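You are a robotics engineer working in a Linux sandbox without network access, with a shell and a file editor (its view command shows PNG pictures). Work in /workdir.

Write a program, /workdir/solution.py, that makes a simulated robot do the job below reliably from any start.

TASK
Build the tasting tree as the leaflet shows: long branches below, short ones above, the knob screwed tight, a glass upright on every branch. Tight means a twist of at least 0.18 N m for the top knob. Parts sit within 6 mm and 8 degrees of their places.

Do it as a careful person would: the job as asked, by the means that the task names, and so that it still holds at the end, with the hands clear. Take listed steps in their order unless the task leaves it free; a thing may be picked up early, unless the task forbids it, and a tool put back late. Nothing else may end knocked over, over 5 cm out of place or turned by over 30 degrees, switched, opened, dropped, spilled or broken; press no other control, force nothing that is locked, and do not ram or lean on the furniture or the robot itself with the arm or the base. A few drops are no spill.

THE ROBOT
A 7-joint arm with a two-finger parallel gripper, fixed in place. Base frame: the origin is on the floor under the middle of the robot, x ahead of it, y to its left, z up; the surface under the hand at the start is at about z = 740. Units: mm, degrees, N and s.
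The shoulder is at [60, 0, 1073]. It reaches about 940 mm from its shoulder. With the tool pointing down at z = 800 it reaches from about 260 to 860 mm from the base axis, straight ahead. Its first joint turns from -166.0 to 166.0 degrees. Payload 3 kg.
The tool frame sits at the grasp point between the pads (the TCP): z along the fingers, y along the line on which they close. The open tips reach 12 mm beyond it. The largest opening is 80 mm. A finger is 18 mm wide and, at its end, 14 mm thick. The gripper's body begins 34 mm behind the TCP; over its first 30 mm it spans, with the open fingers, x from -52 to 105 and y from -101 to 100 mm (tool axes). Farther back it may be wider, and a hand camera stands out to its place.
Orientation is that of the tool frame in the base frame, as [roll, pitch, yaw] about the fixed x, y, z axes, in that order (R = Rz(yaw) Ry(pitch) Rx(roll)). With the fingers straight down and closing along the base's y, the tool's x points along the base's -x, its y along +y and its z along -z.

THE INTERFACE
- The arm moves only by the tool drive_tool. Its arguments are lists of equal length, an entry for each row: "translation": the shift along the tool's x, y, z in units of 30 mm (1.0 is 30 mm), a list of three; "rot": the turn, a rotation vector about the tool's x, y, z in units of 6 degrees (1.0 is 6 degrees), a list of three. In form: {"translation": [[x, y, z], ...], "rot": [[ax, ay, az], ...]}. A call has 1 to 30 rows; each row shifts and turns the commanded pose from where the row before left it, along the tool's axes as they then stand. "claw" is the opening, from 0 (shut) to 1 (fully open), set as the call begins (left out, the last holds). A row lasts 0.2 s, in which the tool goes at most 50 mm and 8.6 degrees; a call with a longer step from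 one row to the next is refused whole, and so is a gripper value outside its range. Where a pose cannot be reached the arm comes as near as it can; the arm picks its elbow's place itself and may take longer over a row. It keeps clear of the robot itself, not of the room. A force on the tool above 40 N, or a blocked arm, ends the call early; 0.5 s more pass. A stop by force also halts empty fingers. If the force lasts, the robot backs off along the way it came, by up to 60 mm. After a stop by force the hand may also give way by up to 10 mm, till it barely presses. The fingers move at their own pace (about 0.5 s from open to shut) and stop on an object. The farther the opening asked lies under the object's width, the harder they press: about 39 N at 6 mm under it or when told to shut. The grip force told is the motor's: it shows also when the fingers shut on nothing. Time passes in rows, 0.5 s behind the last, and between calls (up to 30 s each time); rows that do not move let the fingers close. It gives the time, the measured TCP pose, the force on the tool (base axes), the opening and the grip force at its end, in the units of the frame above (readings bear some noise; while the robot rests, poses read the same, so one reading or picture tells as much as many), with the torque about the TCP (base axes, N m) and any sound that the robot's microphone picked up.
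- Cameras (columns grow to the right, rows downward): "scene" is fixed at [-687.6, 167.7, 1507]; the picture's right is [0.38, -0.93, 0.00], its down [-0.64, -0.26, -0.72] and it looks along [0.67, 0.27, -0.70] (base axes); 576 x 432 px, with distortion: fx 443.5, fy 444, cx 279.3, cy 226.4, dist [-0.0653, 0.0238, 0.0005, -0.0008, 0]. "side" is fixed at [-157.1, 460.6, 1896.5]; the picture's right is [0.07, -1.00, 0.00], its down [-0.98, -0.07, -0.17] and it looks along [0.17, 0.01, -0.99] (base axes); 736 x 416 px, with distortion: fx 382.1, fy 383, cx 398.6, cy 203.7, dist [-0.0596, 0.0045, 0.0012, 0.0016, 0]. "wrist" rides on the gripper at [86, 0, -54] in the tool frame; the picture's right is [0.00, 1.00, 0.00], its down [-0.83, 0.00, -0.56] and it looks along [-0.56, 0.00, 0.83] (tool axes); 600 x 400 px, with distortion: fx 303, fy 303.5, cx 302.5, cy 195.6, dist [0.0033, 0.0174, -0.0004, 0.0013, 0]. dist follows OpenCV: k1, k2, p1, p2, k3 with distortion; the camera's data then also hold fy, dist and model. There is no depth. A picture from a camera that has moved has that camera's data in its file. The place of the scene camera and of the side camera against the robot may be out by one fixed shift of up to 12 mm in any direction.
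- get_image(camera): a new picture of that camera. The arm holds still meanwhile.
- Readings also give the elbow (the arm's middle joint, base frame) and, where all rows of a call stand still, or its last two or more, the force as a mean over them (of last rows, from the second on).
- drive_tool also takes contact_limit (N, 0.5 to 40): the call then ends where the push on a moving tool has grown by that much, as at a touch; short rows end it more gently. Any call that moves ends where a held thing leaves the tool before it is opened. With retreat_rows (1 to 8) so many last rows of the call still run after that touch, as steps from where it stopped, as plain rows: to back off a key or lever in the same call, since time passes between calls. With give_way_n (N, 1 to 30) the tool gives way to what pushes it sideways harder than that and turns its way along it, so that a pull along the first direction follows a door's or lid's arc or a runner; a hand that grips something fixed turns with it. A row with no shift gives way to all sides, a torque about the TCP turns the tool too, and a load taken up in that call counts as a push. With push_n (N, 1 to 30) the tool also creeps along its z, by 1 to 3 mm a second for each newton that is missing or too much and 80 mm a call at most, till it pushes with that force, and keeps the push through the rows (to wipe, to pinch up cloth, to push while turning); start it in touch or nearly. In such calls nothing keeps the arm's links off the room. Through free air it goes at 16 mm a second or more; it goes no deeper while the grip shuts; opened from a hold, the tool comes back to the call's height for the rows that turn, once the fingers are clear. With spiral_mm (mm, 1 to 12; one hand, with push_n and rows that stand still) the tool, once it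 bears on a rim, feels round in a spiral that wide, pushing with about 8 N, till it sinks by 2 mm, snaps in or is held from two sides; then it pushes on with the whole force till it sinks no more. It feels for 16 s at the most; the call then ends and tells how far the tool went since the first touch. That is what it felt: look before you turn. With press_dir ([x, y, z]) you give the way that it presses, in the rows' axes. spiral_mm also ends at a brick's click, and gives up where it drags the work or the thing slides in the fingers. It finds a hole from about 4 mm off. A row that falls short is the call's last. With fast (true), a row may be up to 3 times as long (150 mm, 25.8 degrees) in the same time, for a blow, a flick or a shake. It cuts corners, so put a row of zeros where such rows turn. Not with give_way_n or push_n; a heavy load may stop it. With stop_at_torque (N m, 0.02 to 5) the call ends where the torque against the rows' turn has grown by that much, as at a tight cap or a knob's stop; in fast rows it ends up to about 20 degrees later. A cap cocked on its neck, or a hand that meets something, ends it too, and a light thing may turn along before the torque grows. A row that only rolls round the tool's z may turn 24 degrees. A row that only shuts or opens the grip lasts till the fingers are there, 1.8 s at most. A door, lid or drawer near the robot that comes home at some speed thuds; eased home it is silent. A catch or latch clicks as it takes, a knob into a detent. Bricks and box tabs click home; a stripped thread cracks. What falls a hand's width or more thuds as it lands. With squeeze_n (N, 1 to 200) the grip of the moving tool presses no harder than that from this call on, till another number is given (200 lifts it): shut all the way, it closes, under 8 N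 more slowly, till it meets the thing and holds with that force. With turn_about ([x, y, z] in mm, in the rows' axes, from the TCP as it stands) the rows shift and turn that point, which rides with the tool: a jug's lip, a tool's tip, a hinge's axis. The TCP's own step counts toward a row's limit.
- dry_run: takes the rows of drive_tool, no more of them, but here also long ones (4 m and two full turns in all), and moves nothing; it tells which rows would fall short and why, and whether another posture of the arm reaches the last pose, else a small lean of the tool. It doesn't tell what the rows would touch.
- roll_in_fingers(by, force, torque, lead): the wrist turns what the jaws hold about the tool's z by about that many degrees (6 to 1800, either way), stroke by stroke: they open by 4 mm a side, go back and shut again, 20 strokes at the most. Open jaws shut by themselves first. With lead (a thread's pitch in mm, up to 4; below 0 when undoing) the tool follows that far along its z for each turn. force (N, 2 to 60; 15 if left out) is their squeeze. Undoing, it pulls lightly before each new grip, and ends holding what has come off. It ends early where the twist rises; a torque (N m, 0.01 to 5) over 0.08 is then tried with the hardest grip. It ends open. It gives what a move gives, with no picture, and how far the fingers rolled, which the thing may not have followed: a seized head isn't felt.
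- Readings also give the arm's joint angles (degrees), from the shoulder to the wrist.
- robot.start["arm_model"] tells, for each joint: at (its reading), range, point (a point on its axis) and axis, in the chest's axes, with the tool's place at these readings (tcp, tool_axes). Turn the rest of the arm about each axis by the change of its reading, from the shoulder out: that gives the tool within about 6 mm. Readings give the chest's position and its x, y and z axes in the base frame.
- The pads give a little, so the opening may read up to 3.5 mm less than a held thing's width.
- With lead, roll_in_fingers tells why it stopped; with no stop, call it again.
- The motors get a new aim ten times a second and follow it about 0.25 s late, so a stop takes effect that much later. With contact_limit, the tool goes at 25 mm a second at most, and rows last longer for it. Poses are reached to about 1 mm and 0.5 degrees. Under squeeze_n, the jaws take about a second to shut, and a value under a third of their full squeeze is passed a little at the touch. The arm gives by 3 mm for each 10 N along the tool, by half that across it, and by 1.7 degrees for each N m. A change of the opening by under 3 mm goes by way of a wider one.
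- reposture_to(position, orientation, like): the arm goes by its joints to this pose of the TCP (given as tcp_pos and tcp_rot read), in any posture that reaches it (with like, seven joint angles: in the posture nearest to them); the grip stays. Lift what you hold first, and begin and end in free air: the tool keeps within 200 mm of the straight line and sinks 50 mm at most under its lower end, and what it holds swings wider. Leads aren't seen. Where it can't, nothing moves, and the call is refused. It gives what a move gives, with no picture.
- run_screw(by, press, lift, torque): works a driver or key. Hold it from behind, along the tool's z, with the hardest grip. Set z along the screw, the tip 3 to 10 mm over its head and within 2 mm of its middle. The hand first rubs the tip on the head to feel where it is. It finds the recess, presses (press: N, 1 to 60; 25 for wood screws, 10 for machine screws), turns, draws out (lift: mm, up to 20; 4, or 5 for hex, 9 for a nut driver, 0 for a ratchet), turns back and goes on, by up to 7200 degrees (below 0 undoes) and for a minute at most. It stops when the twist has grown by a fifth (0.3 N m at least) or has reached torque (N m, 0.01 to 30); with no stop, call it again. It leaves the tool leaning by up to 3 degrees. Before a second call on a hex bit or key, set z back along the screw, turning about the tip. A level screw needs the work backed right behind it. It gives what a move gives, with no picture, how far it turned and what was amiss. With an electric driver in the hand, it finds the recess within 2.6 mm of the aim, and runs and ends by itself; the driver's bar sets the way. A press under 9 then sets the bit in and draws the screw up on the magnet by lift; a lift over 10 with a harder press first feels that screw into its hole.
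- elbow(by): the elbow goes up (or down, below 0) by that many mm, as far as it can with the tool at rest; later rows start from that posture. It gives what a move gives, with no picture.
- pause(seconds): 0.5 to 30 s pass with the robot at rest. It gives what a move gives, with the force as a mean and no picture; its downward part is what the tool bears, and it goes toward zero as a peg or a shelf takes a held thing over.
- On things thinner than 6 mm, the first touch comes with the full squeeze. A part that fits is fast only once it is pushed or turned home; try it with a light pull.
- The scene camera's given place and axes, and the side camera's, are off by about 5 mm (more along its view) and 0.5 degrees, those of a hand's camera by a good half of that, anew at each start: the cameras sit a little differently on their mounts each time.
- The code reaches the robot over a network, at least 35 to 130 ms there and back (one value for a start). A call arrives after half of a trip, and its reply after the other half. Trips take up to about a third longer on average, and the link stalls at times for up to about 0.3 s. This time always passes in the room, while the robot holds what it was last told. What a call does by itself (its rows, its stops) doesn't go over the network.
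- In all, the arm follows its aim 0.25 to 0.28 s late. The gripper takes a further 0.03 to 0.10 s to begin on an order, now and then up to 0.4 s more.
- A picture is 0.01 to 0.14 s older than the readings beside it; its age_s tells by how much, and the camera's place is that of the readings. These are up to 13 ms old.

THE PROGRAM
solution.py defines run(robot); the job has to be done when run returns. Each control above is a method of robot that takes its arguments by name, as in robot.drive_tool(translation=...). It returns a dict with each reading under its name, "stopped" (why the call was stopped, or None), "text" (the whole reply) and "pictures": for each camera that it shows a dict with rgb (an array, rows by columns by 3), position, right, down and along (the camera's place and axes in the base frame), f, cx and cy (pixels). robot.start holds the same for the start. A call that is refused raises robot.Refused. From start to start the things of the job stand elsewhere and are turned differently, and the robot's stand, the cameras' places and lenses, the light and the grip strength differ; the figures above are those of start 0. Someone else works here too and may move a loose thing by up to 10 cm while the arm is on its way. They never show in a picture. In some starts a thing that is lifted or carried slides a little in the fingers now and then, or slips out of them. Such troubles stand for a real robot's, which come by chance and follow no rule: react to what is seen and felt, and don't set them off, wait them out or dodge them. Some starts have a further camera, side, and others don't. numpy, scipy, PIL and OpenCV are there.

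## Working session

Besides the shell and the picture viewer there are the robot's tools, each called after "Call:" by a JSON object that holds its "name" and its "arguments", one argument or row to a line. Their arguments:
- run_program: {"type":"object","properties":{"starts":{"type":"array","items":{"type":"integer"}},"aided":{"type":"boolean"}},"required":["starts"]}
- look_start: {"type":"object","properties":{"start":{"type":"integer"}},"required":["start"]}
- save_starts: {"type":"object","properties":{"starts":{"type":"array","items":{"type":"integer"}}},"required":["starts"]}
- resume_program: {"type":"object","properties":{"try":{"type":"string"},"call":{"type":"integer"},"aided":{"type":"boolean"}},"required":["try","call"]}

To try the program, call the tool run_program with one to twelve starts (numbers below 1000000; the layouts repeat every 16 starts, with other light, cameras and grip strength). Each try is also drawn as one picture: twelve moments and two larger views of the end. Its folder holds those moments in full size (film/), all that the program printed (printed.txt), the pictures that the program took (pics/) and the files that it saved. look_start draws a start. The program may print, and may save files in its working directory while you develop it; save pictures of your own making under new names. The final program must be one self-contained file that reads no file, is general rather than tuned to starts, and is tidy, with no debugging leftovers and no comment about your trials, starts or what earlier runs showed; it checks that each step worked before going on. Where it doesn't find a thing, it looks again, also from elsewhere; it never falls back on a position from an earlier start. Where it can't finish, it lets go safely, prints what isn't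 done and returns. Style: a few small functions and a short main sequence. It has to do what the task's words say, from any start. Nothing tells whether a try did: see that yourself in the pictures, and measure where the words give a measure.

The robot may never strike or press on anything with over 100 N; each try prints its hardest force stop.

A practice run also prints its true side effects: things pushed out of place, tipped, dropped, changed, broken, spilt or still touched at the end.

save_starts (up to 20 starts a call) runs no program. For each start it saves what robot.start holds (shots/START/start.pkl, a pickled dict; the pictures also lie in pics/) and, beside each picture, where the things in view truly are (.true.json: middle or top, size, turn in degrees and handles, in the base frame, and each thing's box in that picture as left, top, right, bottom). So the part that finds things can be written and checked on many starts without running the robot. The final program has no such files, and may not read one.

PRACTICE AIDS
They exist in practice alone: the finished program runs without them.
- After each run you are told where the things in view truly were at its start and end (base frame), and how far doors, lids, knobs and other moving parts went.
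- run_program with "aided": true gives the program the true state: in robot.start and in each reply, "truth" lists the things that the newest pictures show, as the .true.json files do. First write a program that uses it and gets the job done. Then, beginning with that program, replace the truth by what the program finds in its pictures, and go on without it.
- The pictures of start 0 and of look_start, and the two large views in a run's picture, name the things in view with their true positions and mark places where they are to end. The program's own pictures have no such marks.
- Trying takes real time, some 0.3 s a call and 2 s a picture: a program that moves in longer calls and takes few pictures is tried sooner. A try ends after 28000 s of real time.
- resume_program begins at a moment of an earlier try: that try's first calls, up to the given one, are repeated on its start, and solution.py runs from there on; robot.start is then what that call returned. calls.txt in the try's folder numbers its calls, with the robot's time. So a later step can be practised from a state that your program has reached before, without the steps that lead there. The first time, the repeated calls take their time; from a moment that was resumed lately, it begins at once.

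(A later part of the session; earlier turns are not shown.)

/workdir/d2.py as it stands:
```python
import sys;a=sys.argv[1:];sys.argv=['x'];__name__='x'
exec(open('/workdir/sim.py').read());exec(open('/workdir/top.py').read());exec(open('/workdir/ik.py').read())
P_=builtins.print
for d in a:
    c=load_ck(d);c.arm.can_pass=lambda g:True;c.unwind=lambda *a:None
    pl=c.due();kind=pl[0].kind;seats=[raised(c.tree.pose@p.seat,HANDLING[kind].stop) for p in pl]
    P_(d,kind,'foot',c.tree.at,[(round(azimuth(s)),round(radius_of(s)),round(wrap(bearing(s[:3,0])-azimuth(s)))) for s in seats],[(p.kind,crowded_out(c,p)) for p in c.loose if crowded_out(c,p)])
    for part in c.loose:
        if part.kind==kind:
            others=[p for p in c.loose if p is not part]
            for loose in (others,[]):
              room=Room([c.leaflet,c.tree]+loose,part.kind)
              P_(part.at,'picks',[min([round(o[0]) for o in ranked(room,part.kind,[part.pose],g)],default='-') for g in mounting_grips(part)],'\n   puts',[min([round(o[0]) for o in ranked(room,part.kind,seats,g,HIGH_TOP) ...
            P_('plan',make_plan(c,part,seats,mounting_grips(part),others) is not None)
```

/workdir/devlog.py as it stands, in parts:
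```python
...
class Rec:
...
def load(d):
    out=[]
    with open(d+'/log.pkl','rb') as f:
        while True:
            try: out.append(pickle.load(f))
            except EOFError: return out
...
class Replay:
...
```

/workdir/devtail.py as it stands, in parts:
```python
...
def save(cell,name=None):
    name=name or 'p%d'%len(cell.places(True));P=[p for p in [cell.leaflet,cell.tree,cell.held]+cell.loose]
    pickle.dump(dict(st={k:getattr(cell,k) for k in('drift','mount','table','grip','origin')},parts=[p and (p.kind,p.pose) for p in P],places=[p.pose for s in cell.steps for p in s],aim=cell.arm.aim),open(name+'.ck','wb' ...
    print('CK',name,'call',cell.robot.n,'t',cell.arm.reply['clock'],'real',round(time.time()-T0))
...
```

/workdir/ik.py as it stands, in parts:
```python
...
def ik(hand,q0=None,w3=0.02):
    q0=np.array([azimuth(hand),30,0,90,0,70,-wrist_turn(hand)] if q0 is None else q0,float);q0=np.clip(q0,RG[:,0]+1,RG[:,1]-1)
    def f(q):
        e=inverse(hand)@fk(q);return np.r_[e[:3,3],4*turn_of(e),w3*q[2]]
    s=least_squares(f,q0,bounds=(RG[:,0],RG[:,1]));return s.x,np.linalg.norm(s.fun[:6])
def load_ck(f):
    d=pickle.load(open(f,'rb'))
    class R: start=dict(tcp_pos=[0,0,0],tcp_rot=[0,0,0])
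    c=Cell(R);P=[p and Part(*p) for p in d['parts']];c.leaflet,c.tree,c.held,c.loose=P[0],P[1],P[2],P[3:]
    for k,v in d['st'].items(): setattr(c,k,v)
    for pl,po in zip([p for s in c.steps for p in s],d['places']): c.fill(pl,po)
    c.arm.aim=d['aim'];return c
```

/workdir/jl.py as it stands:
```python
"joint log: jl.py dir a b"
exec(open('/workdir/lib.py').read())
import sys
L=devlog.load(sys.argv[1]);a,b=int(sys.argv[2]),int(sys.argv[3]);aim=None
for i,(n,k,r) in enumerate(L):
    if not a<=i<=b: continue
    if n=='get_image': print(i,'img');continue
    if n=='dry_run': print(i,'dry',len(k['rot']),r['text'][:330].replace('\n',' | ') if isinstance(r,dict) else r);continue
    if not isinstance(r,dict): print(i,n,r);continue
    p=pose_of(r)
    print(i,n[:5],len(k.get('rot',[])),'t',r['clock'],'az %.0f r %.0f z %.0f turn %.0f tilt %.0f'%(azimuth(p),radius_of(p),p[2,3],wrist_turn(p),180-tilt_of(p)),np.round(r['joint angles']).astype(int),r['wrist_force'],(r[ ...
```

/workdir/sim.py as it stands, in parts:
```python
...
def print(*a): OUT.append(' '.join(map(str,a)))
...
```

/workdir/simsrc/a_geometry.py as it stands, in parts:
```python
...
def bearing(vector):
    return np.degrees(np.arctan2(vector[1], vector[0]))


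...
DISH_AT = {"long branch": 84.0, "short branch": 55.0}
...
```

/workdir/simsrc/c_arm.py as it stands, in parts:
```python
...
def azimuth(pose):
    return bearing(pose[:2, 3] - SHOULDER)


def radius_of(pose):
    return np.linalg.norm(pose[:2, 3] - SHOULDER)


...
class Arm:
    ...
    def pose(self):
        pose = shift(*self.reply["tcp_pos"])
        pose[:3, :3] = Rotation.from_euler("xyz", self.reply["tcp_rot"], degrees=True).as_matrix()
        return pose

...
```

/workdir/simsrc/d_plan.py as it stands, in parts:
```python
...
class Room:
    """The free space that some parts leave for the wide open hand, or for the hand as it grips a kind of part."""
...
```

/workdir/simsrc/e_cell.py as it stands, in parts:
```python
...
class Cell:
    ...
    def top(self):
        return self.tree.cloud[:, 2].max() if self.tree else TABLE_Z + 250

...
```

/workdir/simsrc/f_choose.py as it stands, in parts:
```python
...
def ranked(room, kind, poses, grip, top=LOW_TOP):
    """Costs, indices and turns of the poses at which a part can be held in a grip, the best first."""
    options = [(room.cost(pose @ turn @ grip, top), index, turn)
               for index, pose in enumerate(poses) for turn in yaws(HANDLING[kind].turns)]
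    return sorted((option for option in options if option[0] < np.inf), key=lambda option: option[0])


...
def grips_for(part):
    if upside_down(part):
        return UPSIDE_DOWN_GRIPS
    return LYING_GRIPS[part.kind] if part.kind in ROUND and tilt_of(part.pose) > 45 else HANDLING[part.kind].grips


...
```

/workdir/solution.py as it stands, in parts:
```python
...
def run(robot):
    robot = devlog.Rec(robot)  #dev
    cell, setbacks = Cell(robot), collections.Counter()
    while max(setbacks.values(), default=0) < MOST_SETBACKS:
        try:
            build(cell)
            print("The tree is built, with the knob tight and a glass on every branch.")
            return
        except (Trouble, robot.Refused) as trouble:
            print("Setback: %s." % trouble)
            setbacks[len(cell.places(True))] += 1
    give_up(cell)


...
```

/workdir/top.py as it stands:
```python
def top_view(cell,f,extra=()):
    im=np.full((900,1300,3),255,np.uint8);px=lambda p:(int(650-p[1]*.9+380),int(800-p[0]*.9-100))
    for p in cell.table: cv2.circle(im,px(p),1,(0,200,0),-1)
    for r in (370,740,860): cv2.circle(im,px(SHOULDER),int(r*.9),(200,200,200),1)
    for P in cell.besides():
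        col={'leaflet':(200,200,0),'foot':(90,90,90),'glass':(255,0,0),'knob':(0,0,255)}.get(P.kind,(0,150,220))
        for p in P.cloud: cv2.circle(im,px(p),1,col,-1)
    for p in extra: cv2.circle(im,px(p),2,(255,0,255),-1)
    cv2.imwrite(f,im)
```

```bash
cd /workdir; cat > flt.sh <<'E'
#!/bin/bash
grep -v "^  refit\|^  inhand\|^pushed\|^shut\|^  kinds\|tree under\|^roll\|^  torque\|^  twist\|^set down\|^  unwind" runs/$1/printed.txt | cut -c1-${2:-170} | awk '/^CK/{printf "%s@%s ",$2,$4;next}{print}'
E
chmod +x flt.sh; for s in 24 30 22 32; do echo "== $s"; ./flt.sh 034_start$s; done; python d2.py runs/034_start24/p3.ck; cat v/sim6.txt | cut -c1-330
```

```text
== 24
  calibrate foot #0 [-0.4  -0.5   0.26  0.    0.    0.06] 0.70/1585
['l', 'l', 's', 'l', 's', 'l', 's', 'k', 's', 'g', 'h', 'g', 'g', 'g', 'g', 'g', 'g', 'g', 's']
Moving a short branch to a free spot.
Moving a hub to a free spot.
Moving a glass to a free spot.
p0@59 p1@80 spiral t 220.3 F [-0.5  -0.82  1.24] w 7.5 [-0.39 -0.09  1.22  0.25 -0.93 -0.77] row 5: it sank and bears again, or is h {'the tool went since the first touch': [-0.5, -0
p2@101 Moving a glass to a free spot.
Moving a long branch to a free spot.
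p2@137 p3@157 Setback: found no long branch that can be brought to the tree.
['s', 's', 'l', 's', 'k', 's', 'g', 'g', 'g', 'g', 'h', 'g', 'g', 'g', 'g', 's']
p3@181 Setback: found no long branch that can be brought to the tree.
['s', 's', 's', 'l', 'k', 's', 'g', 'g', 'h', 'g', 'g', 'g', 'g', 'g', 'g', 's']
p3@204 Setback: found no long branch that can be brought to the tree.
['s', 's', 'l', 's', 'k', 's', 'g', 'g', 'g', 'h', 'g', 'g', 'g', 'g', 'g', 's']
p3@227 Setback: found no long branch that can be brought to the tree.
['s', 's', 'l', 's', 'k', 's', 'g', 'g', 'h', 'g', 'g', 'g', 'g', 'g', 'g', 's']
p3@250 Setback: found no long branch that can be brought to the tree.
['s', 's', 's', 'l', 's', 'k', 's', 'g', 'g', 'h', 'g', 'g', 'g', 'g', 'g', 'g']
Moving a short branch to a free spot.
p3@287 Setback: the long branch is not where it was.
Not done: 1 x long branch not in place; 1 x sleeve not in place; 1 x hub not in place; 1 x knob not in place; 4 x short branch not in place; 8 x glass not in place; the k
== 30
  calibrate foot #0 [-0.33 -5.12 -0.1   0.    0.   -0.67] 0.66/1588
['l', 's', 's', 'l', 'l', 's', 's', 'l', 'k', 'h', 's', 'g', 'g', 'g', 'g', 'g', 'g', 'g', 'g']
Moving a knob to a free spot.
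p0@36 spiral t 129.1 F [ 0.56 -0.57  1.43] w 7.6 [ 0.06  0.95  2.38  0.33  0.61 -0.14] row 5: it sank and bears again, or is h {'the tool went since the first touch': [0.5, 0.0
p1@59 p2@81 p3@102 Moving a long branch to a free spot.
p3@117 spiral t 318.8 F [-0.59 -0.33  2.45] w 7.6 [ 1.26  1.32 -0.24  0.07 -1.49  1.37] row 5: it sank and bears again, or is h {'the tool went since the first touch': [-0.1, 0.
p4@139 p5@163 p6@180 p7@197 chest axes: [[1.0, 0.0, 0.0], [0.0, 1.0, 0.0], [0.0, 0.0, 1.0]]
stops so far: 1, the hardest at 40 N
stopped in row 4: the torque grew by the amount asked; the commanded pose is now the measured one
p7@211 spiral t 655.1 F [-0.04 -0.41  1.62] w 7.7 [-0.76 -0.68  1.09 -0.34 -0.27 -0.63] row 5: it sank and bears again, or is h {'the tool went since the first touch': [-1.5, -1
p8@234 spiral t 715.3 F [0.51 0.37 2.46] w 7.3 [-0.6  -1.04  1.09 -0.18 -0.67  3.51]  {'the tool went since the first touch': [-1.3, -1.1, -0.5]}
p9@259 p10@284 p11@303 p12@323 p13@342 p14@362 p15@381 p16@398 p17@415 p18@433 The tree is built, with the knob tight and a glass on every branch.
== 22
  calibrate foot #0 [ 0.34  3.09  0.07  0.    0.   -0.08] 0.66/1557
['s', 's', 's', 'l', 's', 'l', 'l', 'l', 'k', 'h', 's', 'g', 'g', 'g', 'g', 'g', 'g', 'g', 'g']
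Moving a sleeve to a free spot.
Moving a glass to a free spot.
p0@47 spiral t 163.8 F [ 0.34 -0.1   1.86] w 7.8 [ 0.05 -0.99 -0.5  -0.22 -0.51 -0.06] row 5: it sank and bears again, or is h {'the tool went since the first touch': [0.8, -2.
p1@71 p2@94 p3@119 Moving a long branch to a free spot.
p3@133 p4@154 p5@172 p6@190 p7@207 chest position: [-0.1, -0.0, 1073.0]
chest axes: [[1.0, 0.0, 0.0], [0.0, 1.0, 0.0], [0.0, 0.0, 1.0]]
stopped in row 3: the torque grew by the amount asked; the commanded pose is now the measured one
p7@221 p8@242 p9@261 p10@282   fell short 226 226 [163.2, -12.7, -67.3, 135.8, -15.4, 49.9, -208.8]
p11@306 p12@327 p13@346 p14@365 p15@405 p16@423 p17@440 p18@457 The tree is built, with the knob tight and a glass on every branch.
== 32
  calibrate foot #0 [ 8.34 -0.63  2.35  0.    0.   -3.23] 0.03/1590
Setback: the foot did not stay in its place.
  calibrate foot #1 [-1.82 -1.01  0.64  0.    0.   -1.17] 0.72/1552
['l', 's', 'l', 's', 'l', 's', 's', 'l', 'k', 's', 'h', 'g', 'g', 'g', 'g', 'g', 'g', 'g', 'g']
Moving a short branch to a free spot.
Moving a hub to a free spot.
p0@68 p1@89 p2@109 spiral t 290.4 F [ 0.17 -0.34  1.37] w 7.8 [ 0.14  0.32 -0.25  0.3  -0.67  0.88] row 5: it sank and bears again, or is h {'the tool went since the first touch': [1.0, -0.
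p3@131 p4@152 p5@171 spiral t 413.4 F [ 0.13 -0.16  0.47] w 58.9 [-2.08  1.88  0.16  0.25 -0.03 -0.26] row 5: it sank and bears again, or is h {'the tool went since the first touch': [-2.1, 2
p6@190 p7@208 chest position: [-0.1, -0.1, 1073.0]
chest axes: [[1.0, 0.0, 0.0], [0.0, 1.0, 0.0], [0.0, 0.0, 1.0]]
stopped in row 4: the torque grew by the amount asked; the commanded pose is now the measured one
p7@221 spiral t 663.0 F [-0.39 -0.84  1.2 ] w 7.7 [-0.06 -0.67  0.97 -0.1   0.17 -1.11] row 5: it sank and bears again, or is h {'the tool went since the first touch': [0.5, -1.
p8@244 spiral t 703.4 F [-0.42 -0.91  1.81] w 7.5 [-0.35 -0.92  0.77  0.13 -0.24 -1.1 ] row 5: it sank and bears again, or is h {'the tool went since the first touch': [-0.6, -1
p9@264 p10@284   fell short 214 214 [79.0, -0.4, 18.9, 130.7, 0.5, 48.1, -209.2]
spiral t 792.9 F [-0.15 -0.14  1.3 ] w 7.3 [-1.02 -0.78  1.36 -0.37  1.42  0.21] row 5: it sank and bears again, or is h {'the tool went since the first touch': [-1.5, -0
p11@307 p12@328 p13@346 p14@364 p15@382 p16@399 p17@417 Setback: a move was stopped: stopped in row 10: the held thing left the tool; the commanded pose is now the measured one.
  fallen glass #116 [-33.79 -11.93   3.5  -12.11  84.5   13.19] 0.75/463
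['g', 'g']
Moving a glass to a free spot.
Moving a glass to a free spot.
p17@491 p18@509 The tree is built, with the knob tight and a glass on every branch.
runs/034_start24/p3.ck long branch foot [150.17 552.94 740.26] [(81, 581, 9)] []
[-177.23  343.4   740.26] picks ['-', 5, '-', 2, '-', 6, '-', '-', '-', '-', '-', '-', 3, '-', 2, '-', 2, '-', '-', '-', '-', '-', '-', '-', '-', 2, '-', 2, '-', '-', '-', '-', '-'] 
   puts [13, 3, '-', 3, '-', 3, '-', '-', '-', '-', '-', 3, 3, '-', 3, '-', 4, '-', '-', '-', '-', '-', '-', '-', '-', 11, '-', 10, '-', 17, '-', '-', '-']
[-177.23  343.4   740.26] picks ['-', 5, '-', 2, '-', 6, '-', '-', '-', '-', '-', '-', 3, '-', 2, '-', 2, '-', '-', '-', '-', '-', '-', '-', '-', 2, '-', 2, '-', '-', '-', '-', '-'] 
   puts [13, 3, '-', 3, '-', 3, '-', '-', '-', '-', '-', 3, 3, '-', 3, '-', 4, '-', '-', '-', '-', '-', '-', '-', '-', 11, '-', 10, '-', 17, '-', '-', '-']
plan True
0 0  ok 19 foot r 573 parks 1 [] t 677 cpu 50 {'hand': (5.7, 7, ['lower']), 'crook': (1.5, 14, ['release']), 'spare': (10.8, 2, ['pick']), 'mast': (-2.5, 1, ['look_at_tree']), 'wrist': (19.7, 1, ['pick']), 'held': (17.1, 8, ['look_at_tree'])} k12 l10 l30 l10 l10 s h k s10 s s s10 g20 g24 g20 g20 g g g g 
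1 0  ok 19 foot r 548 parks 2 [] t 725 cpu 60 {'hand': (5.1, 7, ['lower']), 'crook': (2.9, 5, ['pick']), 'spare': (25.4, 14, ['pick']), 'mast': (-0.1, 3, ['set_down']), 'wrist': (3.6, 0, ['look_at_tree']), 'held': (7.2, 6, ['look_at_tree'])} s l10 l10 l10 l12 l10 s h k24 s30 s s10 s g20 g24 g24 g10 g g40 g g20 
2 0  ok 19 foot r 592 parks 3 [] t 760 cpu 46 {'hand': (6.0, 10, ['release']), 'crook': (1.5, 13, ['release']), 'spare': (8.8, 3, ['pick']), 'mast': (0.0, 0, ['look_round']), 'wrist': (2.0, 8, ['pick']), 'held': (15.2, 7, ['set_down'])} h l10 l10 l10 l30 l10 s h k12 s48 s s s s g20 g24 g20 g10 g g g40 g 
3 0  ok 19 foot r 619 parks 3 [] t 752 cpu 44 {'hand': (6.0, 10, ['release']), 'crook': (2.0, 13, ['lower']), 'spare': (0.3, 14, ['look_at_tree']), 'mast': (-0.0, 3, ['look_at_tree']), 'wrist': (-0.6, 2, ['look_at_tree']), 'held': (19.6, 6, ['look_at_tree'])} s g l10 l10 l l10 s10 h k20 s s s g s g20 g24 g20 g10 g g g20 g 
4 0  ok 19 foot r 528 parks 0 [] t 649 cpu 38 {'hand': (6.0, 10, ['release']), 'crook': (1.8, 18, ['look_at_tree']), 'spare': (6.7, 18, ['pick']), 'mast': (-0.4, 2, ['look_at_tree']), 'wrist': (5.4, 0, ['look_at_tree']), 'held': (25.0, 5, ['lower'])} l10 l10 l10 l s h k s s s s g24 g20 g24 g10 g g10 g g48 
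5 0  ok 19 foot r 643 parks 5 [] t 795 cpu 54 {'hand': (2.6, 14, ['release']), 'crook': (-0.8, 2, ['pick']), 'spare': (3.2, 11, ['look_at_tree']), 'mast': (-0.1, 3, ['set_down']), 'wrist': (3.2, 11, ['pick']), 'held': (12.0, 0, ['release'])} s s l10 l10 s l20 l l10 s h24 k s12 s s s s g20 g10 g24 g g g g30 g 
6 0  ok 19 foot r 504 parks 3 [] t 748 cpu 48 {'hand': (6.0, 10, ['release']), 'crook': (1.8, 3, ['pick']), 'spare': (18.4, 15, ['look_at_tree']), 'mast': (-3.4, 3, ['set_down']), 'wrist': (3.3, 0, ['look_at_tree']), 'held': (9.5, 6, ['look_at_tree'])} s g l20 l l10 l30 l10 s h k24 s s s s g24 g20 g24 g10 g g g g 
7 0  ok 19 foot r 647 parks 1 [] t 669 cpu 51 {'hand': (2.6, 14, ['release']), 'crook': (-0.0, 8, ['pick']), 'spare': (8.0, 15, ['pick']), 'mast': (-2.0, 1, ['look_at_tree']), 'wrist': (1.6, 10, ['release']), 'held': (21.7, 8, ['pick'])} g l10 l l10 l s h k s20 s30 s s10 g20 g24 g20 g g30 g g g 
8 0  ok 19 foot r 560 parks 5 [] t 806 cpu 53 {'hand': (6.0, 10, ['release']), 'crook': (3.0, 2, ['pick']), 'spare': (9.0, 1, ['look_at_tree']), 'mast': (0.0, 0, ['look_round']), 'wrist': (5.2, 10, ['lower']), 'held': (12.1, 11, ['look_at_tree'])} g s h s12 l10 l l20 l10 s h k s s s s12 s g24 g20 g20 g10 g g g g 
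9 0  ok 19 foot r 595 parks 2 [] t 712 cpu 49 {'hand': (4.5, 14, ['release']), 'crook': (1.5, 13, ['lower']), 'spare': (18.3, 0, ['pick']), 'mast': (-1.0, 0, ['look_at_tree']), 'wrist': (10.1, 8, ['pick']), 'held': (24.0, 14, ['look_at_tree'])} l48 l10 l10 l10 l10 s h12 k12 s s s10 s12 s g20 g24 g20 g10 g g g g20 
10 0  ok 19 foot r 631 parks 4 [] t 775 cpu 68 {'hand': (6.0, 10, ['release']), 'crook': (2.2, 13, ['release']), 'spare': (4.0, 11, ['pick']), 'mast': (0.0, 0, ['look_round']), 'wrist': (6.3, 10, ['lower']), 'held': (5.2, 0, ['set_down'])} k h s l l30 l l10 s h k s s s s g10 g20 g24 g20 g10 g30 g g10 g 
11 0  ok 19 foot r 529 parks 0 [] t 661 cpu 45 {'hand': (4.7, 10, ['pick']), 'crook': (1.9, 11, ['pick']), 'spare': (1.7, 10, ['look_at_tree']), 'mast': (0.0, 0, ['look_round']), 'wrist': (2.9, 11, ['pick']), 'held': (6.3, 5, ['look_at_tree'])} l10 l10 l10 l10 s h24 k s30 s s10 s10 g48 g20 g24 g10 g g20 g g10 
12 0  ok 19 foot r 553 parks 2 [] t 714 cpu 43 {'hand': (5.7, 10, ['lower']), 'crook': (2.9, 13, ['pick']), 'spare': (7.5, 2, ['look_at_tree']), 'mast': (-1.6, 4, ['look_at_tree']), 'wrist': (14.4, 10, ['release']), 'held': (25.0, 18, ['lower'])} h12 s12 l10 l10 l l s36 h k s s s s10 g20 g24 g20 g10 g g g g 
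13 0  ok 19 foot r 625 parks 1 [] t 693 cpu 49 {'hand': (5.1, 5, ['look_at_tree']), 'crook': (-0.5, 6, ['pick']), 'spare': (7.4, 18, ['pick']), 'mast': (-1.5, 3, ['pick']), 'wrist': (9.9, 11, ['pick']), 'held': (8.0, 5, ['look_at_tree'])} s l10 l10 l10 l10 s h24 k24 s10 s10 s s g24 g20 g20 g10 g g30 g g30 
14 0  ok 19 foot r 533 parks 2 [] t 718 cpu 44 {'hand': (5.0, 8, ['lower']), 'crook': (2.5, 5, ['pick']), 'spare': (22.1, 12, ['pick']), 'mast': (-0.4, 8, ['pick']), 'wrist': (2.3, 1, ['look_at_tree']), 'held': (16.1, 5, ['look_at_tree'])} k l10 l10 l10 l20 l10 s h12 k s30 s30 s10 s g20 g24 g20 g10 g g g20 g 
15 0  ok 19 foot r 642 parks 3 [] t 737 cpu 44 {'hand': (2.6, 14, ['release']), 'crook': (4.4, 7, ['pick']), 'spare': (3.1, 0, ['pick']), 'mast': (0.0, 0, ['look_round']), 'wrist': (12.8, 10, ['release']), 'held': (12.6, 11, ['look_at_tree'])} h g20 l10 l10 l10 l10 s h k s s s g s10 g20 g24 g10 g g g30 g10 g 
```

```bash
cd /workdir; python jl.py runs/034_start24 118 166 | cut -c1-300; tail -32 runs/034_start24/printed.txt | head -3; grep -n "p2 call 101" -A22 runs/034_start24/printed.txt | cut -c1-200
```

```text
118 drive 11 t 261.5 az 42 r 641 z 859 turn 33 tilt 10 [ 50  30  -8 113  19  30 -48] [-0.4, 0.7, -0.5]  
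119 img
120 dry 7 every row is in reach
121 dry 9 every row is in reach
122 dry 8 every row is in reach
123 dry 13 every row is in reach
124 dry 8 every row is in reach
125 dry 10 every row is in reach
126 drive 21 t 269.0 az 83 r 680 z 957 turn 85 tilt 5 [ 70  30  13  95  -2  56 -85] [0.1, -0.6, 0.5]  
127 drive 21 t 273.7 az 120 r 721 z 826 turn 134 tilt 0 [ 100   52   26   82  -26   52 -121] [-0.3, 0.9, 1.0]  
128 img
129 drive 14 t 277.4 az 120 r 719 z 765 turn 134 tilt 0 [ 101   58   24   81  -28   48 -120] [-0.6, 0.2, 0.6]  
130 drive 5 t 279.2 az 120 r 719 z 765 turn 134 tilt 0 [ 101   58   24   81  -28   47 -120] [0.3, 0.2, -0.3]  
131 drive 4 t 280.6 az 120 r 719 z 785 turn 134 tilt 0 [ 100   56   25   82  -27   49 -120] [0.2, -0.2, -0.1]  
132 drive 30 t 287.2 az 118 r 726 z 848 turn 59 tilt 0 [106  48  16  82 -14  52 -52] [-0.7, 0.3, -0.9]  
133 drive 16 t 290.9 az 118 r 727 z 772 turn 59 tilt 0 [107  56  15  79 -16  47 -51] [-0.8, 0.7, -1.4]  
134 drive 11 t 293.0 az 118 r 727 z 765 turn 59 tilt 0 [107  57  14  78 -17  47 -51] [-0.5, -0.2, -0.3] stopped in row 8: the force on the tool changed by as much as was aske 
135 drive 4 t 294.6 az 118 r 727 z 765 turn 59 tilt 0 [107  57  14  78 -17  47 -51] [-0.1, 0.6, -0.1]  
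136 drive 11 t 297.3 az 118 r 727 z 825 turn 60 tilt 0 [106  51  16  81 -16  51 -51] [-0.3, 0.7, 0.2]  
137 img
138 dry 4 every row is in reach
139 dry 7 every row is in reach
140 drive 21 t 303.1 az 118 r 723 z 823 turn 60 tilt 10 [ 99  49  20  88  -9  41 -58] [-0.4, 0.9, 0.1]  
141 img
142 drive 14 t 306.8 az 118 r 727 z 764 turn 60 tilt 10 [101  56  19  84 -11  38 -58] [0.6, 0.0, 0.6]  
143 drive 5 t 308.5 az 118 r 727 z 764 turn 60 tilt 10 [101  56  19  84 -11  38 -58] [0.5, 0.0, 0.1]  
144 drive 4 t 309.9 az 118 r 727 z 784 turn 60 tilt 10 [101  54  20  85 -11  39 -58] [-0.4, -0.2, -0.9]  
145 drive 18 t 314.1 az 109 r 711 z 964 turn 13 tilt 10 [101  30   9  96  -3  45 -12] [-0.4, 0.0, -0.4]  
146 drive 18 t 318.3 az 88 r 677 z 963 turn -87 tilt 10 [109  30 -22  95   1  56  88] [-0.1, -0.6, -1.7]  
147 img
148 drive 7 t 320.7 az 88 r 552 z 964 turn -87 tilt 10 [114   9 -24 125  -9  47  96] [0.1, -0.3, -1.2]  
149 drive 25 t 326.3 az 88 r 553 z 842 turn -87 tilt 10 [112  24 -22 127  -3  31  94] [0.4, -0.1, 0.0]  
150 img
151 drive 4 t 327.9 az 88 r 553 z 838 turn -88 tilt 10 [111  24 -22 127  -2  31  93] [-0.8, -0.2, 0.1]  
152 drive 26 t 330.0 az 87 r 553 z 833 turn -87 tilt 9 [110  25 -21 127  -1  30  92] [-0.3, 0.4, -0.5] stopped in row 8: the force on the tool changed by as much as was aske 
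153 drive 21 t 334.4 az 87 r 553 z 815 turn -88 tilt 10 [110  28 -20 126  -1  28  93] [-0.9, -0.1, 0.4] stopped in row 20: the force on the tool changed by as much as was ask 
154 img
155 drive 4 t 336.2 az 87 r 553 z 815 turn -88 tilt 10 [110  28 -20 126  -1  28  93] [0.2, -0.2, 0.0]  
156 drive 11 t 339.0 az 89 r 553 z 875 turn -89 tilt 10 [112  20 -22 127  -4  35  95] [0.3, 1.3, -0.2]  
157 img
158 dry 8 every row is in reach
159 dry 9 every row is in reach
160 dry 8 every row is in reach
161 dry 10 every row is in reach
162 drive 5 t 342.6 az 89 r 553 z 874 turn -89 tilt 10 [112  20 -22 127  -4  35  95] [-0.9, -0.4, -0.4]  
163 drive 3 t 343.7 az 89 r 553 z 874 turn -89 tilt 10 [112  20 -22 127  -4  35  95] [-0.1, 0.8, -0.1]  
164 drive 6 t 345.5 az 88 r 553 z 954 turn -88 tilt 10 [113  10 -22 125  -8  45  96] [0.7, 0.6, 0.3]  
165 drive 19 t 350.0 az 110 r 496 z 1186 turn 0 tilt 17 [116   0  -6 100   0  98   0] [0.2, -0.1, 0.0]  
166 img
  refit foot #36 [-0.69 -1.07  0.    0.    0.   -0.18] 0.73/3760
  refit foot #37 [0.7  0.94 0.   0.   0.   0.22] 0.74/4151
  refit long branch #38 [-2.72 -2.4   0.73  0.    0.05 -5.16] 0.02/813
48:CK p2 call 101 t 224.8 real 281
49-Moving a glass to a free spot.
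50-  refit glass #23 [ 0.18 -0.23  0.    0.    0.    0.  ] 0.76/129
51-shut t 240.2 F [ 0.18 -0.12  0.  ] w 49.2 [ 0.12 -0.07 -0.56  0.18 -0.   -0.1 ]  
52-set down t 257.2 F [-0.5  1.   0.8] w 48.8 [-0.57  0.13  0.1  -0.03 -0.   -0.2 ] row 9: the force on the tool changed by 
53-  refit glass #24 [0.52 0.84 0.   0.   0.   0.  ] 0.75/129
54-Moving a long branch to a free spot.
55-  refit long branch #25 [ 1.61 -1.15  0.    0.    0.    0.4 ] 0.82/218
56-  kinds long branch dict_values([np.float64(113.9339648892996), np.float64(100.16848400617492)])
57-shut t 279.2 F [ 0.1  -0.18 -0.28] w 7.4 [0.07 0.98 0.64 0.   0.   0.35]  
58-set down t 293.0 F [-0.5 -0.2 -0.3] w 7.4 [ 0.44 -0.15  0.1  -0.1   0.   -0.07] row 8: the force on the tool changed by 
59-  refit long branch #26 [ 0.47  0.55  0.    0.    0.   -0.23] 0.82/247
60-CK p2 call 137 t 297.3 real 364
61-  refit long branch #27 [ 0.26 -0.42  0.    0.    0.    0.26] 0.82/249
62-  kinds long branch dict_values([np.float64(128.56600286355953), np.float64(108.23392814602364)])
63-shut t 308.5 F [ 0.1  -0.4  -0.09] w 7.8 [-0.24 -0.22 -0.26  0.05 -0.1  -0.28]  
64-  inhand long branch #28 [-1.02 -0.32 -0.03  0.22  0.16  0.36] 0.70/186
65-  refit foot #29 [ 0.79 -0.12  0.    0.    0.   -0.23] 0.73/782
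66-  inhand long branch #30 [ 0.15 -0.34 -0.15 -0.01 -0.    0.14] 0.72/186
67-  tree under the hand 0.68/248
68-pushed t 330.0 F [-0.3  0.4 -0.5] w 7.8 [ 0.85  0.28 18.3  -0.06  0.64  0.12] row 8: the force on the tool changed by 
69-pushed t 334.4 F [-0.9 -0.1  0.4] w 7.8 [ 0.95  0.48  0.9  -0.15  0.24  0.22] row 20: the force on the tool changed b 
70-  inhand long branch #31 [-0.41  0.41  0.55  0.42  0.26 -0.33] 0.66/185
```

```bash
cd /workdir; python - <<'E'
import devlog
L=devlog.load('runs/034_start30')
for i,(n,k,r) in enumerate(L):
    if isinstance(r,dict) and 'stops so far' in r:
        print(i,n,{a:b for a,b in k.items() if a not in('translation','rot')},r['text'][:900]);break
E
grep -n "^roll\|^  torque\|^  twist" runs/034_start30/printed.txt | cut -c1-420;grep -n "p6 call" -A24 runs/034_start30/printed.txt | cut -c1-200
```

```text
147 drive_tool {'claw': 0.0, 'squeeze_n': 200} clock: 343.8
tcp_pos: [122.8, 348.3, 804.8]
tcp_rot: [-179.9, 0.1, -44.8]
wrist_force: [-0.5, 0.6, -1.4]
mean force: [-0.18, -0.49, 1.43]
torque: [0.01, 0.0, 0.0]
gripper_width: 21.9
gripper_force: 39.9
joint angles: [82.2, 7.0, -2.0, 163.5, 1.8, 9.4, -56.8]
elbow: [78.0, 118.5, 1375.0]
joints allow a turn about the tool's z of: [220.0, -200.0]
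chest position: [0.0, 0.0, 1072.9]
chest axes: [[1.0, 0.0, 0.0], [0.0, 1.0, 0.0001], [0.0, -0.0001, 1.0]]
stops so far: 1, the hardest at 40 N
stopped in row 1: the force on the tool passed its limit at 40 N (the readings are from after the stop); the commanded pose is now the measured one
102:roll t 454.3 F [-0.89 -0.94  3.92] w 26.7 [  0.2    0.34 192.4  179.08  15.16   0.35]  
103:roll end t 518.4 F [-0.15  0.12 -0.03] w 42.1 [   0.3     0.34  190.3    15.14 -178.89    0.69]  {'fingers rolled': 1080.0, 'strokes': 7}
104:roll t 518.4 F [-0.15  0.12 -0.03] w 42.1 [   0.3     0.34  190.3    15.14 -178.89    0.69]  {'fingers rolled': 1080.0, 'strokes': 7}
105:roll end t 581.0 F [ 0.02 -0.15 -0.14] w 42.1 [   0.4     0.14  188.1    14.05 -179.03   -0.26]  {'fingers rolled': 900.0, 'strokes': 6}
106:roll t 581.0 F [ 0.02 -0.15 -0.14] w 42.1 [   0.4     0.14  188.1    14.05 -179.03   -0.26]  {'fingers rolled': 900.0, 'strokes': 6}
107:roll end t 606.2 F [-0.01 -0.05 -0.13] w 41.9 [   0.4     0.14  188.2   128.79 -125.73   -0.89] t the wrist rose to the torque asked fo {'fingers rolled': 133.0, 'strokes': 3}
108:  torque [0.05, 0.03, -0.11]
109:  twist [-0.05, 0.03, -0.06] stopped in row 4: the torque grew by the amount asked; the commanded pose is now the measured one [ 0.  -0.   0.   0.  -0.   0.4] ]
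113:rolled t 609.3 F [-0.2  0.2  0.2] w 26.8 [   0.4     0.14  188.2   128.36 -126.18   -0.89] row 4: the torque grew by the amount as 
91:CK p6 call 180 t 408.3 real 529
92-  refit knob #43 [-0.1  -0.18  0.    0.    0.    0.  ] 0.69/77
93-shut t 420.2 F [-0.02  0.1  -0.07] w 26.6 [-0.52  0.31 -0.3  -0.2   0.   -0.1 ]  
94-  inhand knob #44 [ 1.14  0.08 -0.44 -0.11 -0.43 -0.  ] 0.54/59
95-  refit foot #45 [-0.47 -0.48  0.    0.    0.    0.12] 0.65/996
96-  inhand knob #46 [-0.76  0.11  0.6   0.3   1.64  0.01] 0.47/58
97-  tree under the hand 0.69/1049
98-pushed t 436.6 F [-0.1  1.2 -0.5] w 26.6 [ 0.19  0.12  6.16 -0.29  0.11  0.01] row 7: the force on the tool changed by 
99-  refit knob #47 [-0.95  1.03  0.26 -0.04 -0.55  0.  ] 0.60/77
100-CK p7 call 197 t 441.0 real 567
101-  refit knob #48 [-1.15 -1.31  0.48  0.01  0.41  0.  ] 0.54/79
102-roll t 454.3 F [-0.89 -0.94  3.92] w 26.7 [  0.2    0.34 192.4  179.08  15.16   0.35]  
103-roll end t 518.4 F [-0.15  0.12 -0.03] w 42.1 [   0.3     0.34  190.3    15.14 -178.89    0.69]  {'fingers rolled': 1080.0, 'strokes': 7}
104-roll t 518.4 F [-0.15  0.12 -0.03] w 42.1 [   0.3     0.34  190.3    15.14 -178.89    0.69]  {'fingers rolled': 1080.0, 'strokes': 7}
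105-roll end t 581.0 F [ 0.02 -0.15 -0.14] w 42.1 [   0.4     0.14  188.1    14.05 -179.03   -0.26]  {'fingers rolled': 900.0, 'strokes': 6}
106-roll t 581.0 F [ 0.02 -0.15 -0.14] w 42.1 [   0.4     0.14  188.1    14.05 -179.03   -0.26]  {'fingers rolled': 900.0, 'strokes': 6}
107-roll end t 606.2 F [-0.01 -0.05 -0.13] w 41.9 [   0.4     0.14  188.2   128.79 -125.73   -0.89] t the wrist rose to the torque asked fo {'fingers rolled': 133.0, 'strokes': 3}
108-  torque [0.05, 0.03, -0.11]
109-  twist [-0.05, 0.03, -0.06] stopped in row 4: the torque grew by the amount asked; the commanded pose is now the measured one [ 0.  -0.   0.   0.  -0.   0.4] ]
110-chest axes: [[1.0, 0.0, 0.0], [0.0, 1.0, 0.0], [0.0, 0.0, 1.0]]
111-stops so far: 1, the hardest at 40 N
112-stopped in row 4: the torque grew by the amount asked; the commanded pose is now the measured one
113-rolled t 609.3 F [-0.2  0.2  0.2] w 26.8 [   0.4     0.14  188.2   128.36 -126.18   -0.89] row 4: the torque grew by the amount as 
114-  refit knob #49 [ 0.48 -0.04 -1.03 -0.01 -0.29  0.  ] 0.65/64
115-CK p7 call 211 t 613.6 real 769
```

```bash
cd /workdir; cat > rp.py <<'E'
"replays a run with its own program: rp.py dir last_call -> v/rp/*.ck"
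import sys,os;sys.path.insert(0,'/workdir')
d=os.path.abspath(sys.argv[1]);last=int(sys.argv[2]);src=open(sys.argv[3] if len(sys.argv)>3 else '/workdir/solution.py').read()
os.makedirs('/workdir/v/rp',exist_ok=True);os.chdir('/workdir/v/rp')
exec(src.replace('robot = devlog.Rec(robot)','pass'))
_s=save
def save(cell,name=None):
    _s(cell,'c%d'%cell.robot.n)
    if cell.robot.n>=last: raise SystemExit
def trace(*a): pass
run(devlog.Replay(d))
E
sed -i "s/name=name or 'p%d'%len(cell.places(True));/name=name or 'p%d_%d'%(len(cell.places(True)),cell.robot.n);/" devtail.py
time python rp.py runs/034_start24 157 | grep -v "^shut\|^pushed" | cut -c1-150 | tail -20; python d2.py v/rp/c157.ck; python jl.py runs/034_start30 140 152 | cut -c1-200; grep -n "p4 call" -A4 runs/034_start30/printed.txt
```

```text
Moving a glass to a free spot.
set down t 129.3 F [0.6 0.1 0.4] w 49.0 [-0.67  0.83  0.1   0.2   0.1   0.1 ] row 8: the force on the tool changed by 
CK c59 call 59 t 133.6 real 17
  unwind [ 53.  -7.  45. 122.   6.  64. -50.] 139.7 [ 90.  -6.  10. 122.   1.  63. -46.] 141.7
  kinds long branch dict_values([np.float64(99.00211917786515), np.float64(84.8408958707304)])
  tree under the hand 0.69/59
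CK c80 call 80 t 179.8 real 18
  kinds long branch dict_values([np.float64(123.92424071818137), np.float64(103.78938379442516)])
  tree under the hand 0.60/237
spiral t 220.3 F [-0.5  -0.82  1.24] w 7.5 [-0.39 -0.09  1.22  0.25 -0.93 -0.77] row 5: it sank and bears again, or is h {'the tool went since the fir
CK c101 call 101 t 224.8 real 19
Moving a glass to a free spot.
set down t 257.2 F [-0.5  1.   0.8] w 48.8 [-0.57  0.13  0.1  -0.03 -0.   -0.2 ] row 9: the force on the tool changed by 
Moving a long branch to a free spot.
  kinds long branch dict_values([np.float64(113.9339648892996), np.float64(100.16848400617492)])
set down t 293.0 F [-0.5 -0.2 -0.3] w 7.4 [ 0.44 -0.15  0.1  -0.1   0.   -0.07] row 8: the force on the tool changed by 
CK c137 call 137 t 297.3 real 24
  kinds long branch dict_values([np.float64(128.56600286355953), np.float64(108.23392814602364)])
  tree under the hand 0.68/248
CK c157 call 157 t 339.0 real 25
v/rp/c157.ck long branch foot [150.12 553.02 740.26] [(81, 581, 9)] []
[-177.96  343.06  740.26] picks ['-', '-', '-', '-', '-', '-', '-', '-', '-', '-', '-', '-', '-', '-', '-', '-', '-', '-', '-', '-', '-', '-', '-', '-', '-', '-', '-', '-', '-', '-', '-', '-', '-'] 
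   puts [13, 3, '-', 3, '-', 3, '-', '-', '-', '-', '-', 3, 3, '-', 3, '-', 4, '-', '-', '-', '-', '-', '-', '-', '-', 11, '-', 10, '-', 17, '-', '-', '-']
[-177.96  343.06  740.26] picks ['-', 5, '-', 2, '-', 6, '-', '-', '-', '-', '-', '-', 3, '-', 2, '-', 2, '-', '-', '-', '-', '-', '-', '-', '-', 2, '-', 2, '-', '-', '-', '-', '-'] 
   puts [13, 3, '-', 3, '-', 3, '-', '-', '-', '-', '-', 3, 3, '-', 3, '-', 4, '-', '-', '-', '-', '-', '-', '-', '-', 11, '-', 10, '-', 17, '-', '-', '-']
plan False
140 drive 30 t 333.5 az 89 r 519 z 1090 turn 45 tilt 0 [131  -8 -40 122  -6  63 -41] [0.2, 0.1, 0.5]  
141 repos 0 t 335.6 az 89 r 520 z 1090 turn 45 tilt 0 [ 89  -6   0 122   0  63 -45] [0.0, 0.4, -0.3]  
142 dry 4 every row is in reach
143 dry 5 every row is in reach
144 drive 15 t 339.3 az 80 r 351 z 864 turn 55 tilt 0 [ 83  -7  -3 165  -1  22 -55] [0.2, 0.3, 0.9]  
145 img
146 drive 14 t 342.9 az 80 r 354 z 804 turn 55 tilt 0 [ 82   7  -2 164   2   9 -57] [0.1, 0.0, 0.6]  
147 drive 5 t 343.8 az 80 r 354 z 805 turn 55 tilt 0 [ 82   7  -2 164   2   9 -57] [-0.5, 0.6, -1.4] stopped in row 1: the force on the tool passed its limit at 40 N (the  
148 drive 4 t 345.2 az 80 r 354 z 824 turn 55 tilt 0 [ 82   2  -2 164   1  13 -56] [0.7, 0.0, 0.1]  
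149 drive 19 t 349.6 az 94 r 471 z 1005 turn 23 tilt 0 [ 84  -8  10 139   2  49 -24] [-0.4, -0.3, -0.7]  
150 img
151 drive 9 t 352.7 az 81 r 527 z 1003 turn 35 tilt 1 [ 76   1   5 129   0  50 -35] [-0.1, 0.1, 0.0]  
152 drive 4 t 354.1 az 81 r 528 z 986 turn 36 tilt 1 [ 76   2   5 129  -1  47 -35] [1.3, 0.5, -0.6]  
70:CK p4 call 139 t 323.4 real 415
71-  unwind [131.  -8. -40. 122.  -6.  63. -41.] 333.5 [ 89.  -6.   0. 122.   0.  63. -45.] 335.6
72-  refit sleeve #33 [ 0.16 -0.29  0.    0.    0.    0.  ] 0.54/105
73-shut t 343.8 F [-0.18 -0.49  1.43] w 21.9 [ 1.83  0.96  0.9   0.1  -0.1  -0.2 ] row 1: the force on the tool passed its 
74-  inhand sleeve #34 [ 2.41  1.14 -0.07  0.58  0.4   0.01] 0.55/74
real	0m25.734s
user	0m28.893s
sys	0m0.373s
```

```bash
cd /workdir; cat > d3.py <<'E'
import sys;a=sys.argv[1:];sys.argv=['x'];__name__='x'
exec(open('/workdir/sim.py').read());exec(open('/workdir/top.py').read());exec(open('/workdir/ik.py').read())
P_=builtins.print
c=load_ck(a[0]);c.arm.can_pass=lambda g:True;c.unwind=lambda *a:None
top_view(c,'v/a.png')
for part in c.loose:
    if part.kind in DISH_AT:
        others=[p for p in c.loose if p is not part]
        P_(part.kind,part.at,round(bearing(part.pose[:3,0])),'az',round(azimuth(part.pose)),round(radius_of(part.pose)))
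        for loose in (others,[]):
            room=Room([c.leaflet,c.tree]+loose,part.kind)
            P_('   ',' '.join(str(min([round(o[0]) for o in ranked(room,part.kind,[part.pose],g)],default='-')) for g in grips_for(part)))
E
python d3.py v/rp/c157.ck
```

```text
short branch [ 65.02 728.57 740.26] -105 az 90 729
    2 - 22 - 2 28 23 - - 13 - - - 23 - - - - - - - - 2 23 18 - 2 24 32 - - 11 - - - 21 - - - - - - - - 2 - 6 - 2 23 28 - - 24 35 - - 34 - - - - - - - -
    2 - 22 - 2 28 23 - - 13 - - - 23 - - - - - - - - 2 23 18 - 2 24 32 - - 11 - - - 21 - - - - - - - - 2 - 6 - 2 23 28 - - 24 35 - - 34 - - - - - - - -
long branch [-177.96  343.06  740.26] 20 az 125 418
    - - - - - - - - - - - - - - - - - - - - - - - - - - - - - - - - - - - - - - - - - - - - - - - - - - - - - - - - - - - - - - - - - -
    - - 5 - - 8 2 - - 6 6 - - 6 - - - 12 - - - - - - 3 - - 6 2 - - 5 2 - - 5 - - - 5 - - - - - - - - - 11 2 - - 7 2 - - 7 - - - 7 - - - -
short branch [-129.9   530.88  740.26] -70 az 110 564
    1 3 2 3 1 5 9 3 1 14 - 4 1 - - - 4 - - - - - 1 3 2 3 1 5 9 3 1 14 - 3 1 - - - 1 - - - - - 1 3 1 3 1 5 8 3 1 13 - 4 1 - - - 5 - - - - -
    1 3 2 3 1 5 9 3 1 14 - 4 1 - - - 4 - - - - - 1 3 2 3 1 5 9 3 1 14 - 3 1 - - - 1 - - - - - 1 3 1 3 1 5 8 3 1 13 - 3 1 - - - 5 - - - - -
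short branch [-150.55  352.64  740.26] 20 az 121 411
    - - - - - - - - - - - - - - - - - - - - - - - - - - - - - - - - - - - - - - - - - - - - - - - - - - - - - - - - - - - - - - - - - -
    - - 3 - - 6 2 - - 5 2 - - 5 - - - 7 - - - - - - 3 - - 5 2 - - 5 1 - - 5 - - - 4 - - - - - - 6 - - 9 2 - - 6 2 - - 6 - - - 6 - - - -
short branch [-110.73  608.98  740.26] 106 az 106 632
    3 1 3 1 3 1 3 3 8 1 12 11 16 - - - - - - - - - 3 1 3 1 3 1 3 3 8 1 12 10 16 - - - - - - - - - 3 1 3 1 3 1 3 4 9 1 7 32 17 - - - - - - - - -
    3 1 3 1 3 1 3 3 8 1 12 11 16 - - - - - - - - - 3 1 3 1 3 1 3 3 8 1 12 10 16 - - - - - - - - - 3 1 3 1 3 1 3 4 9 1 7 11 17 - - - - - - - - -
```

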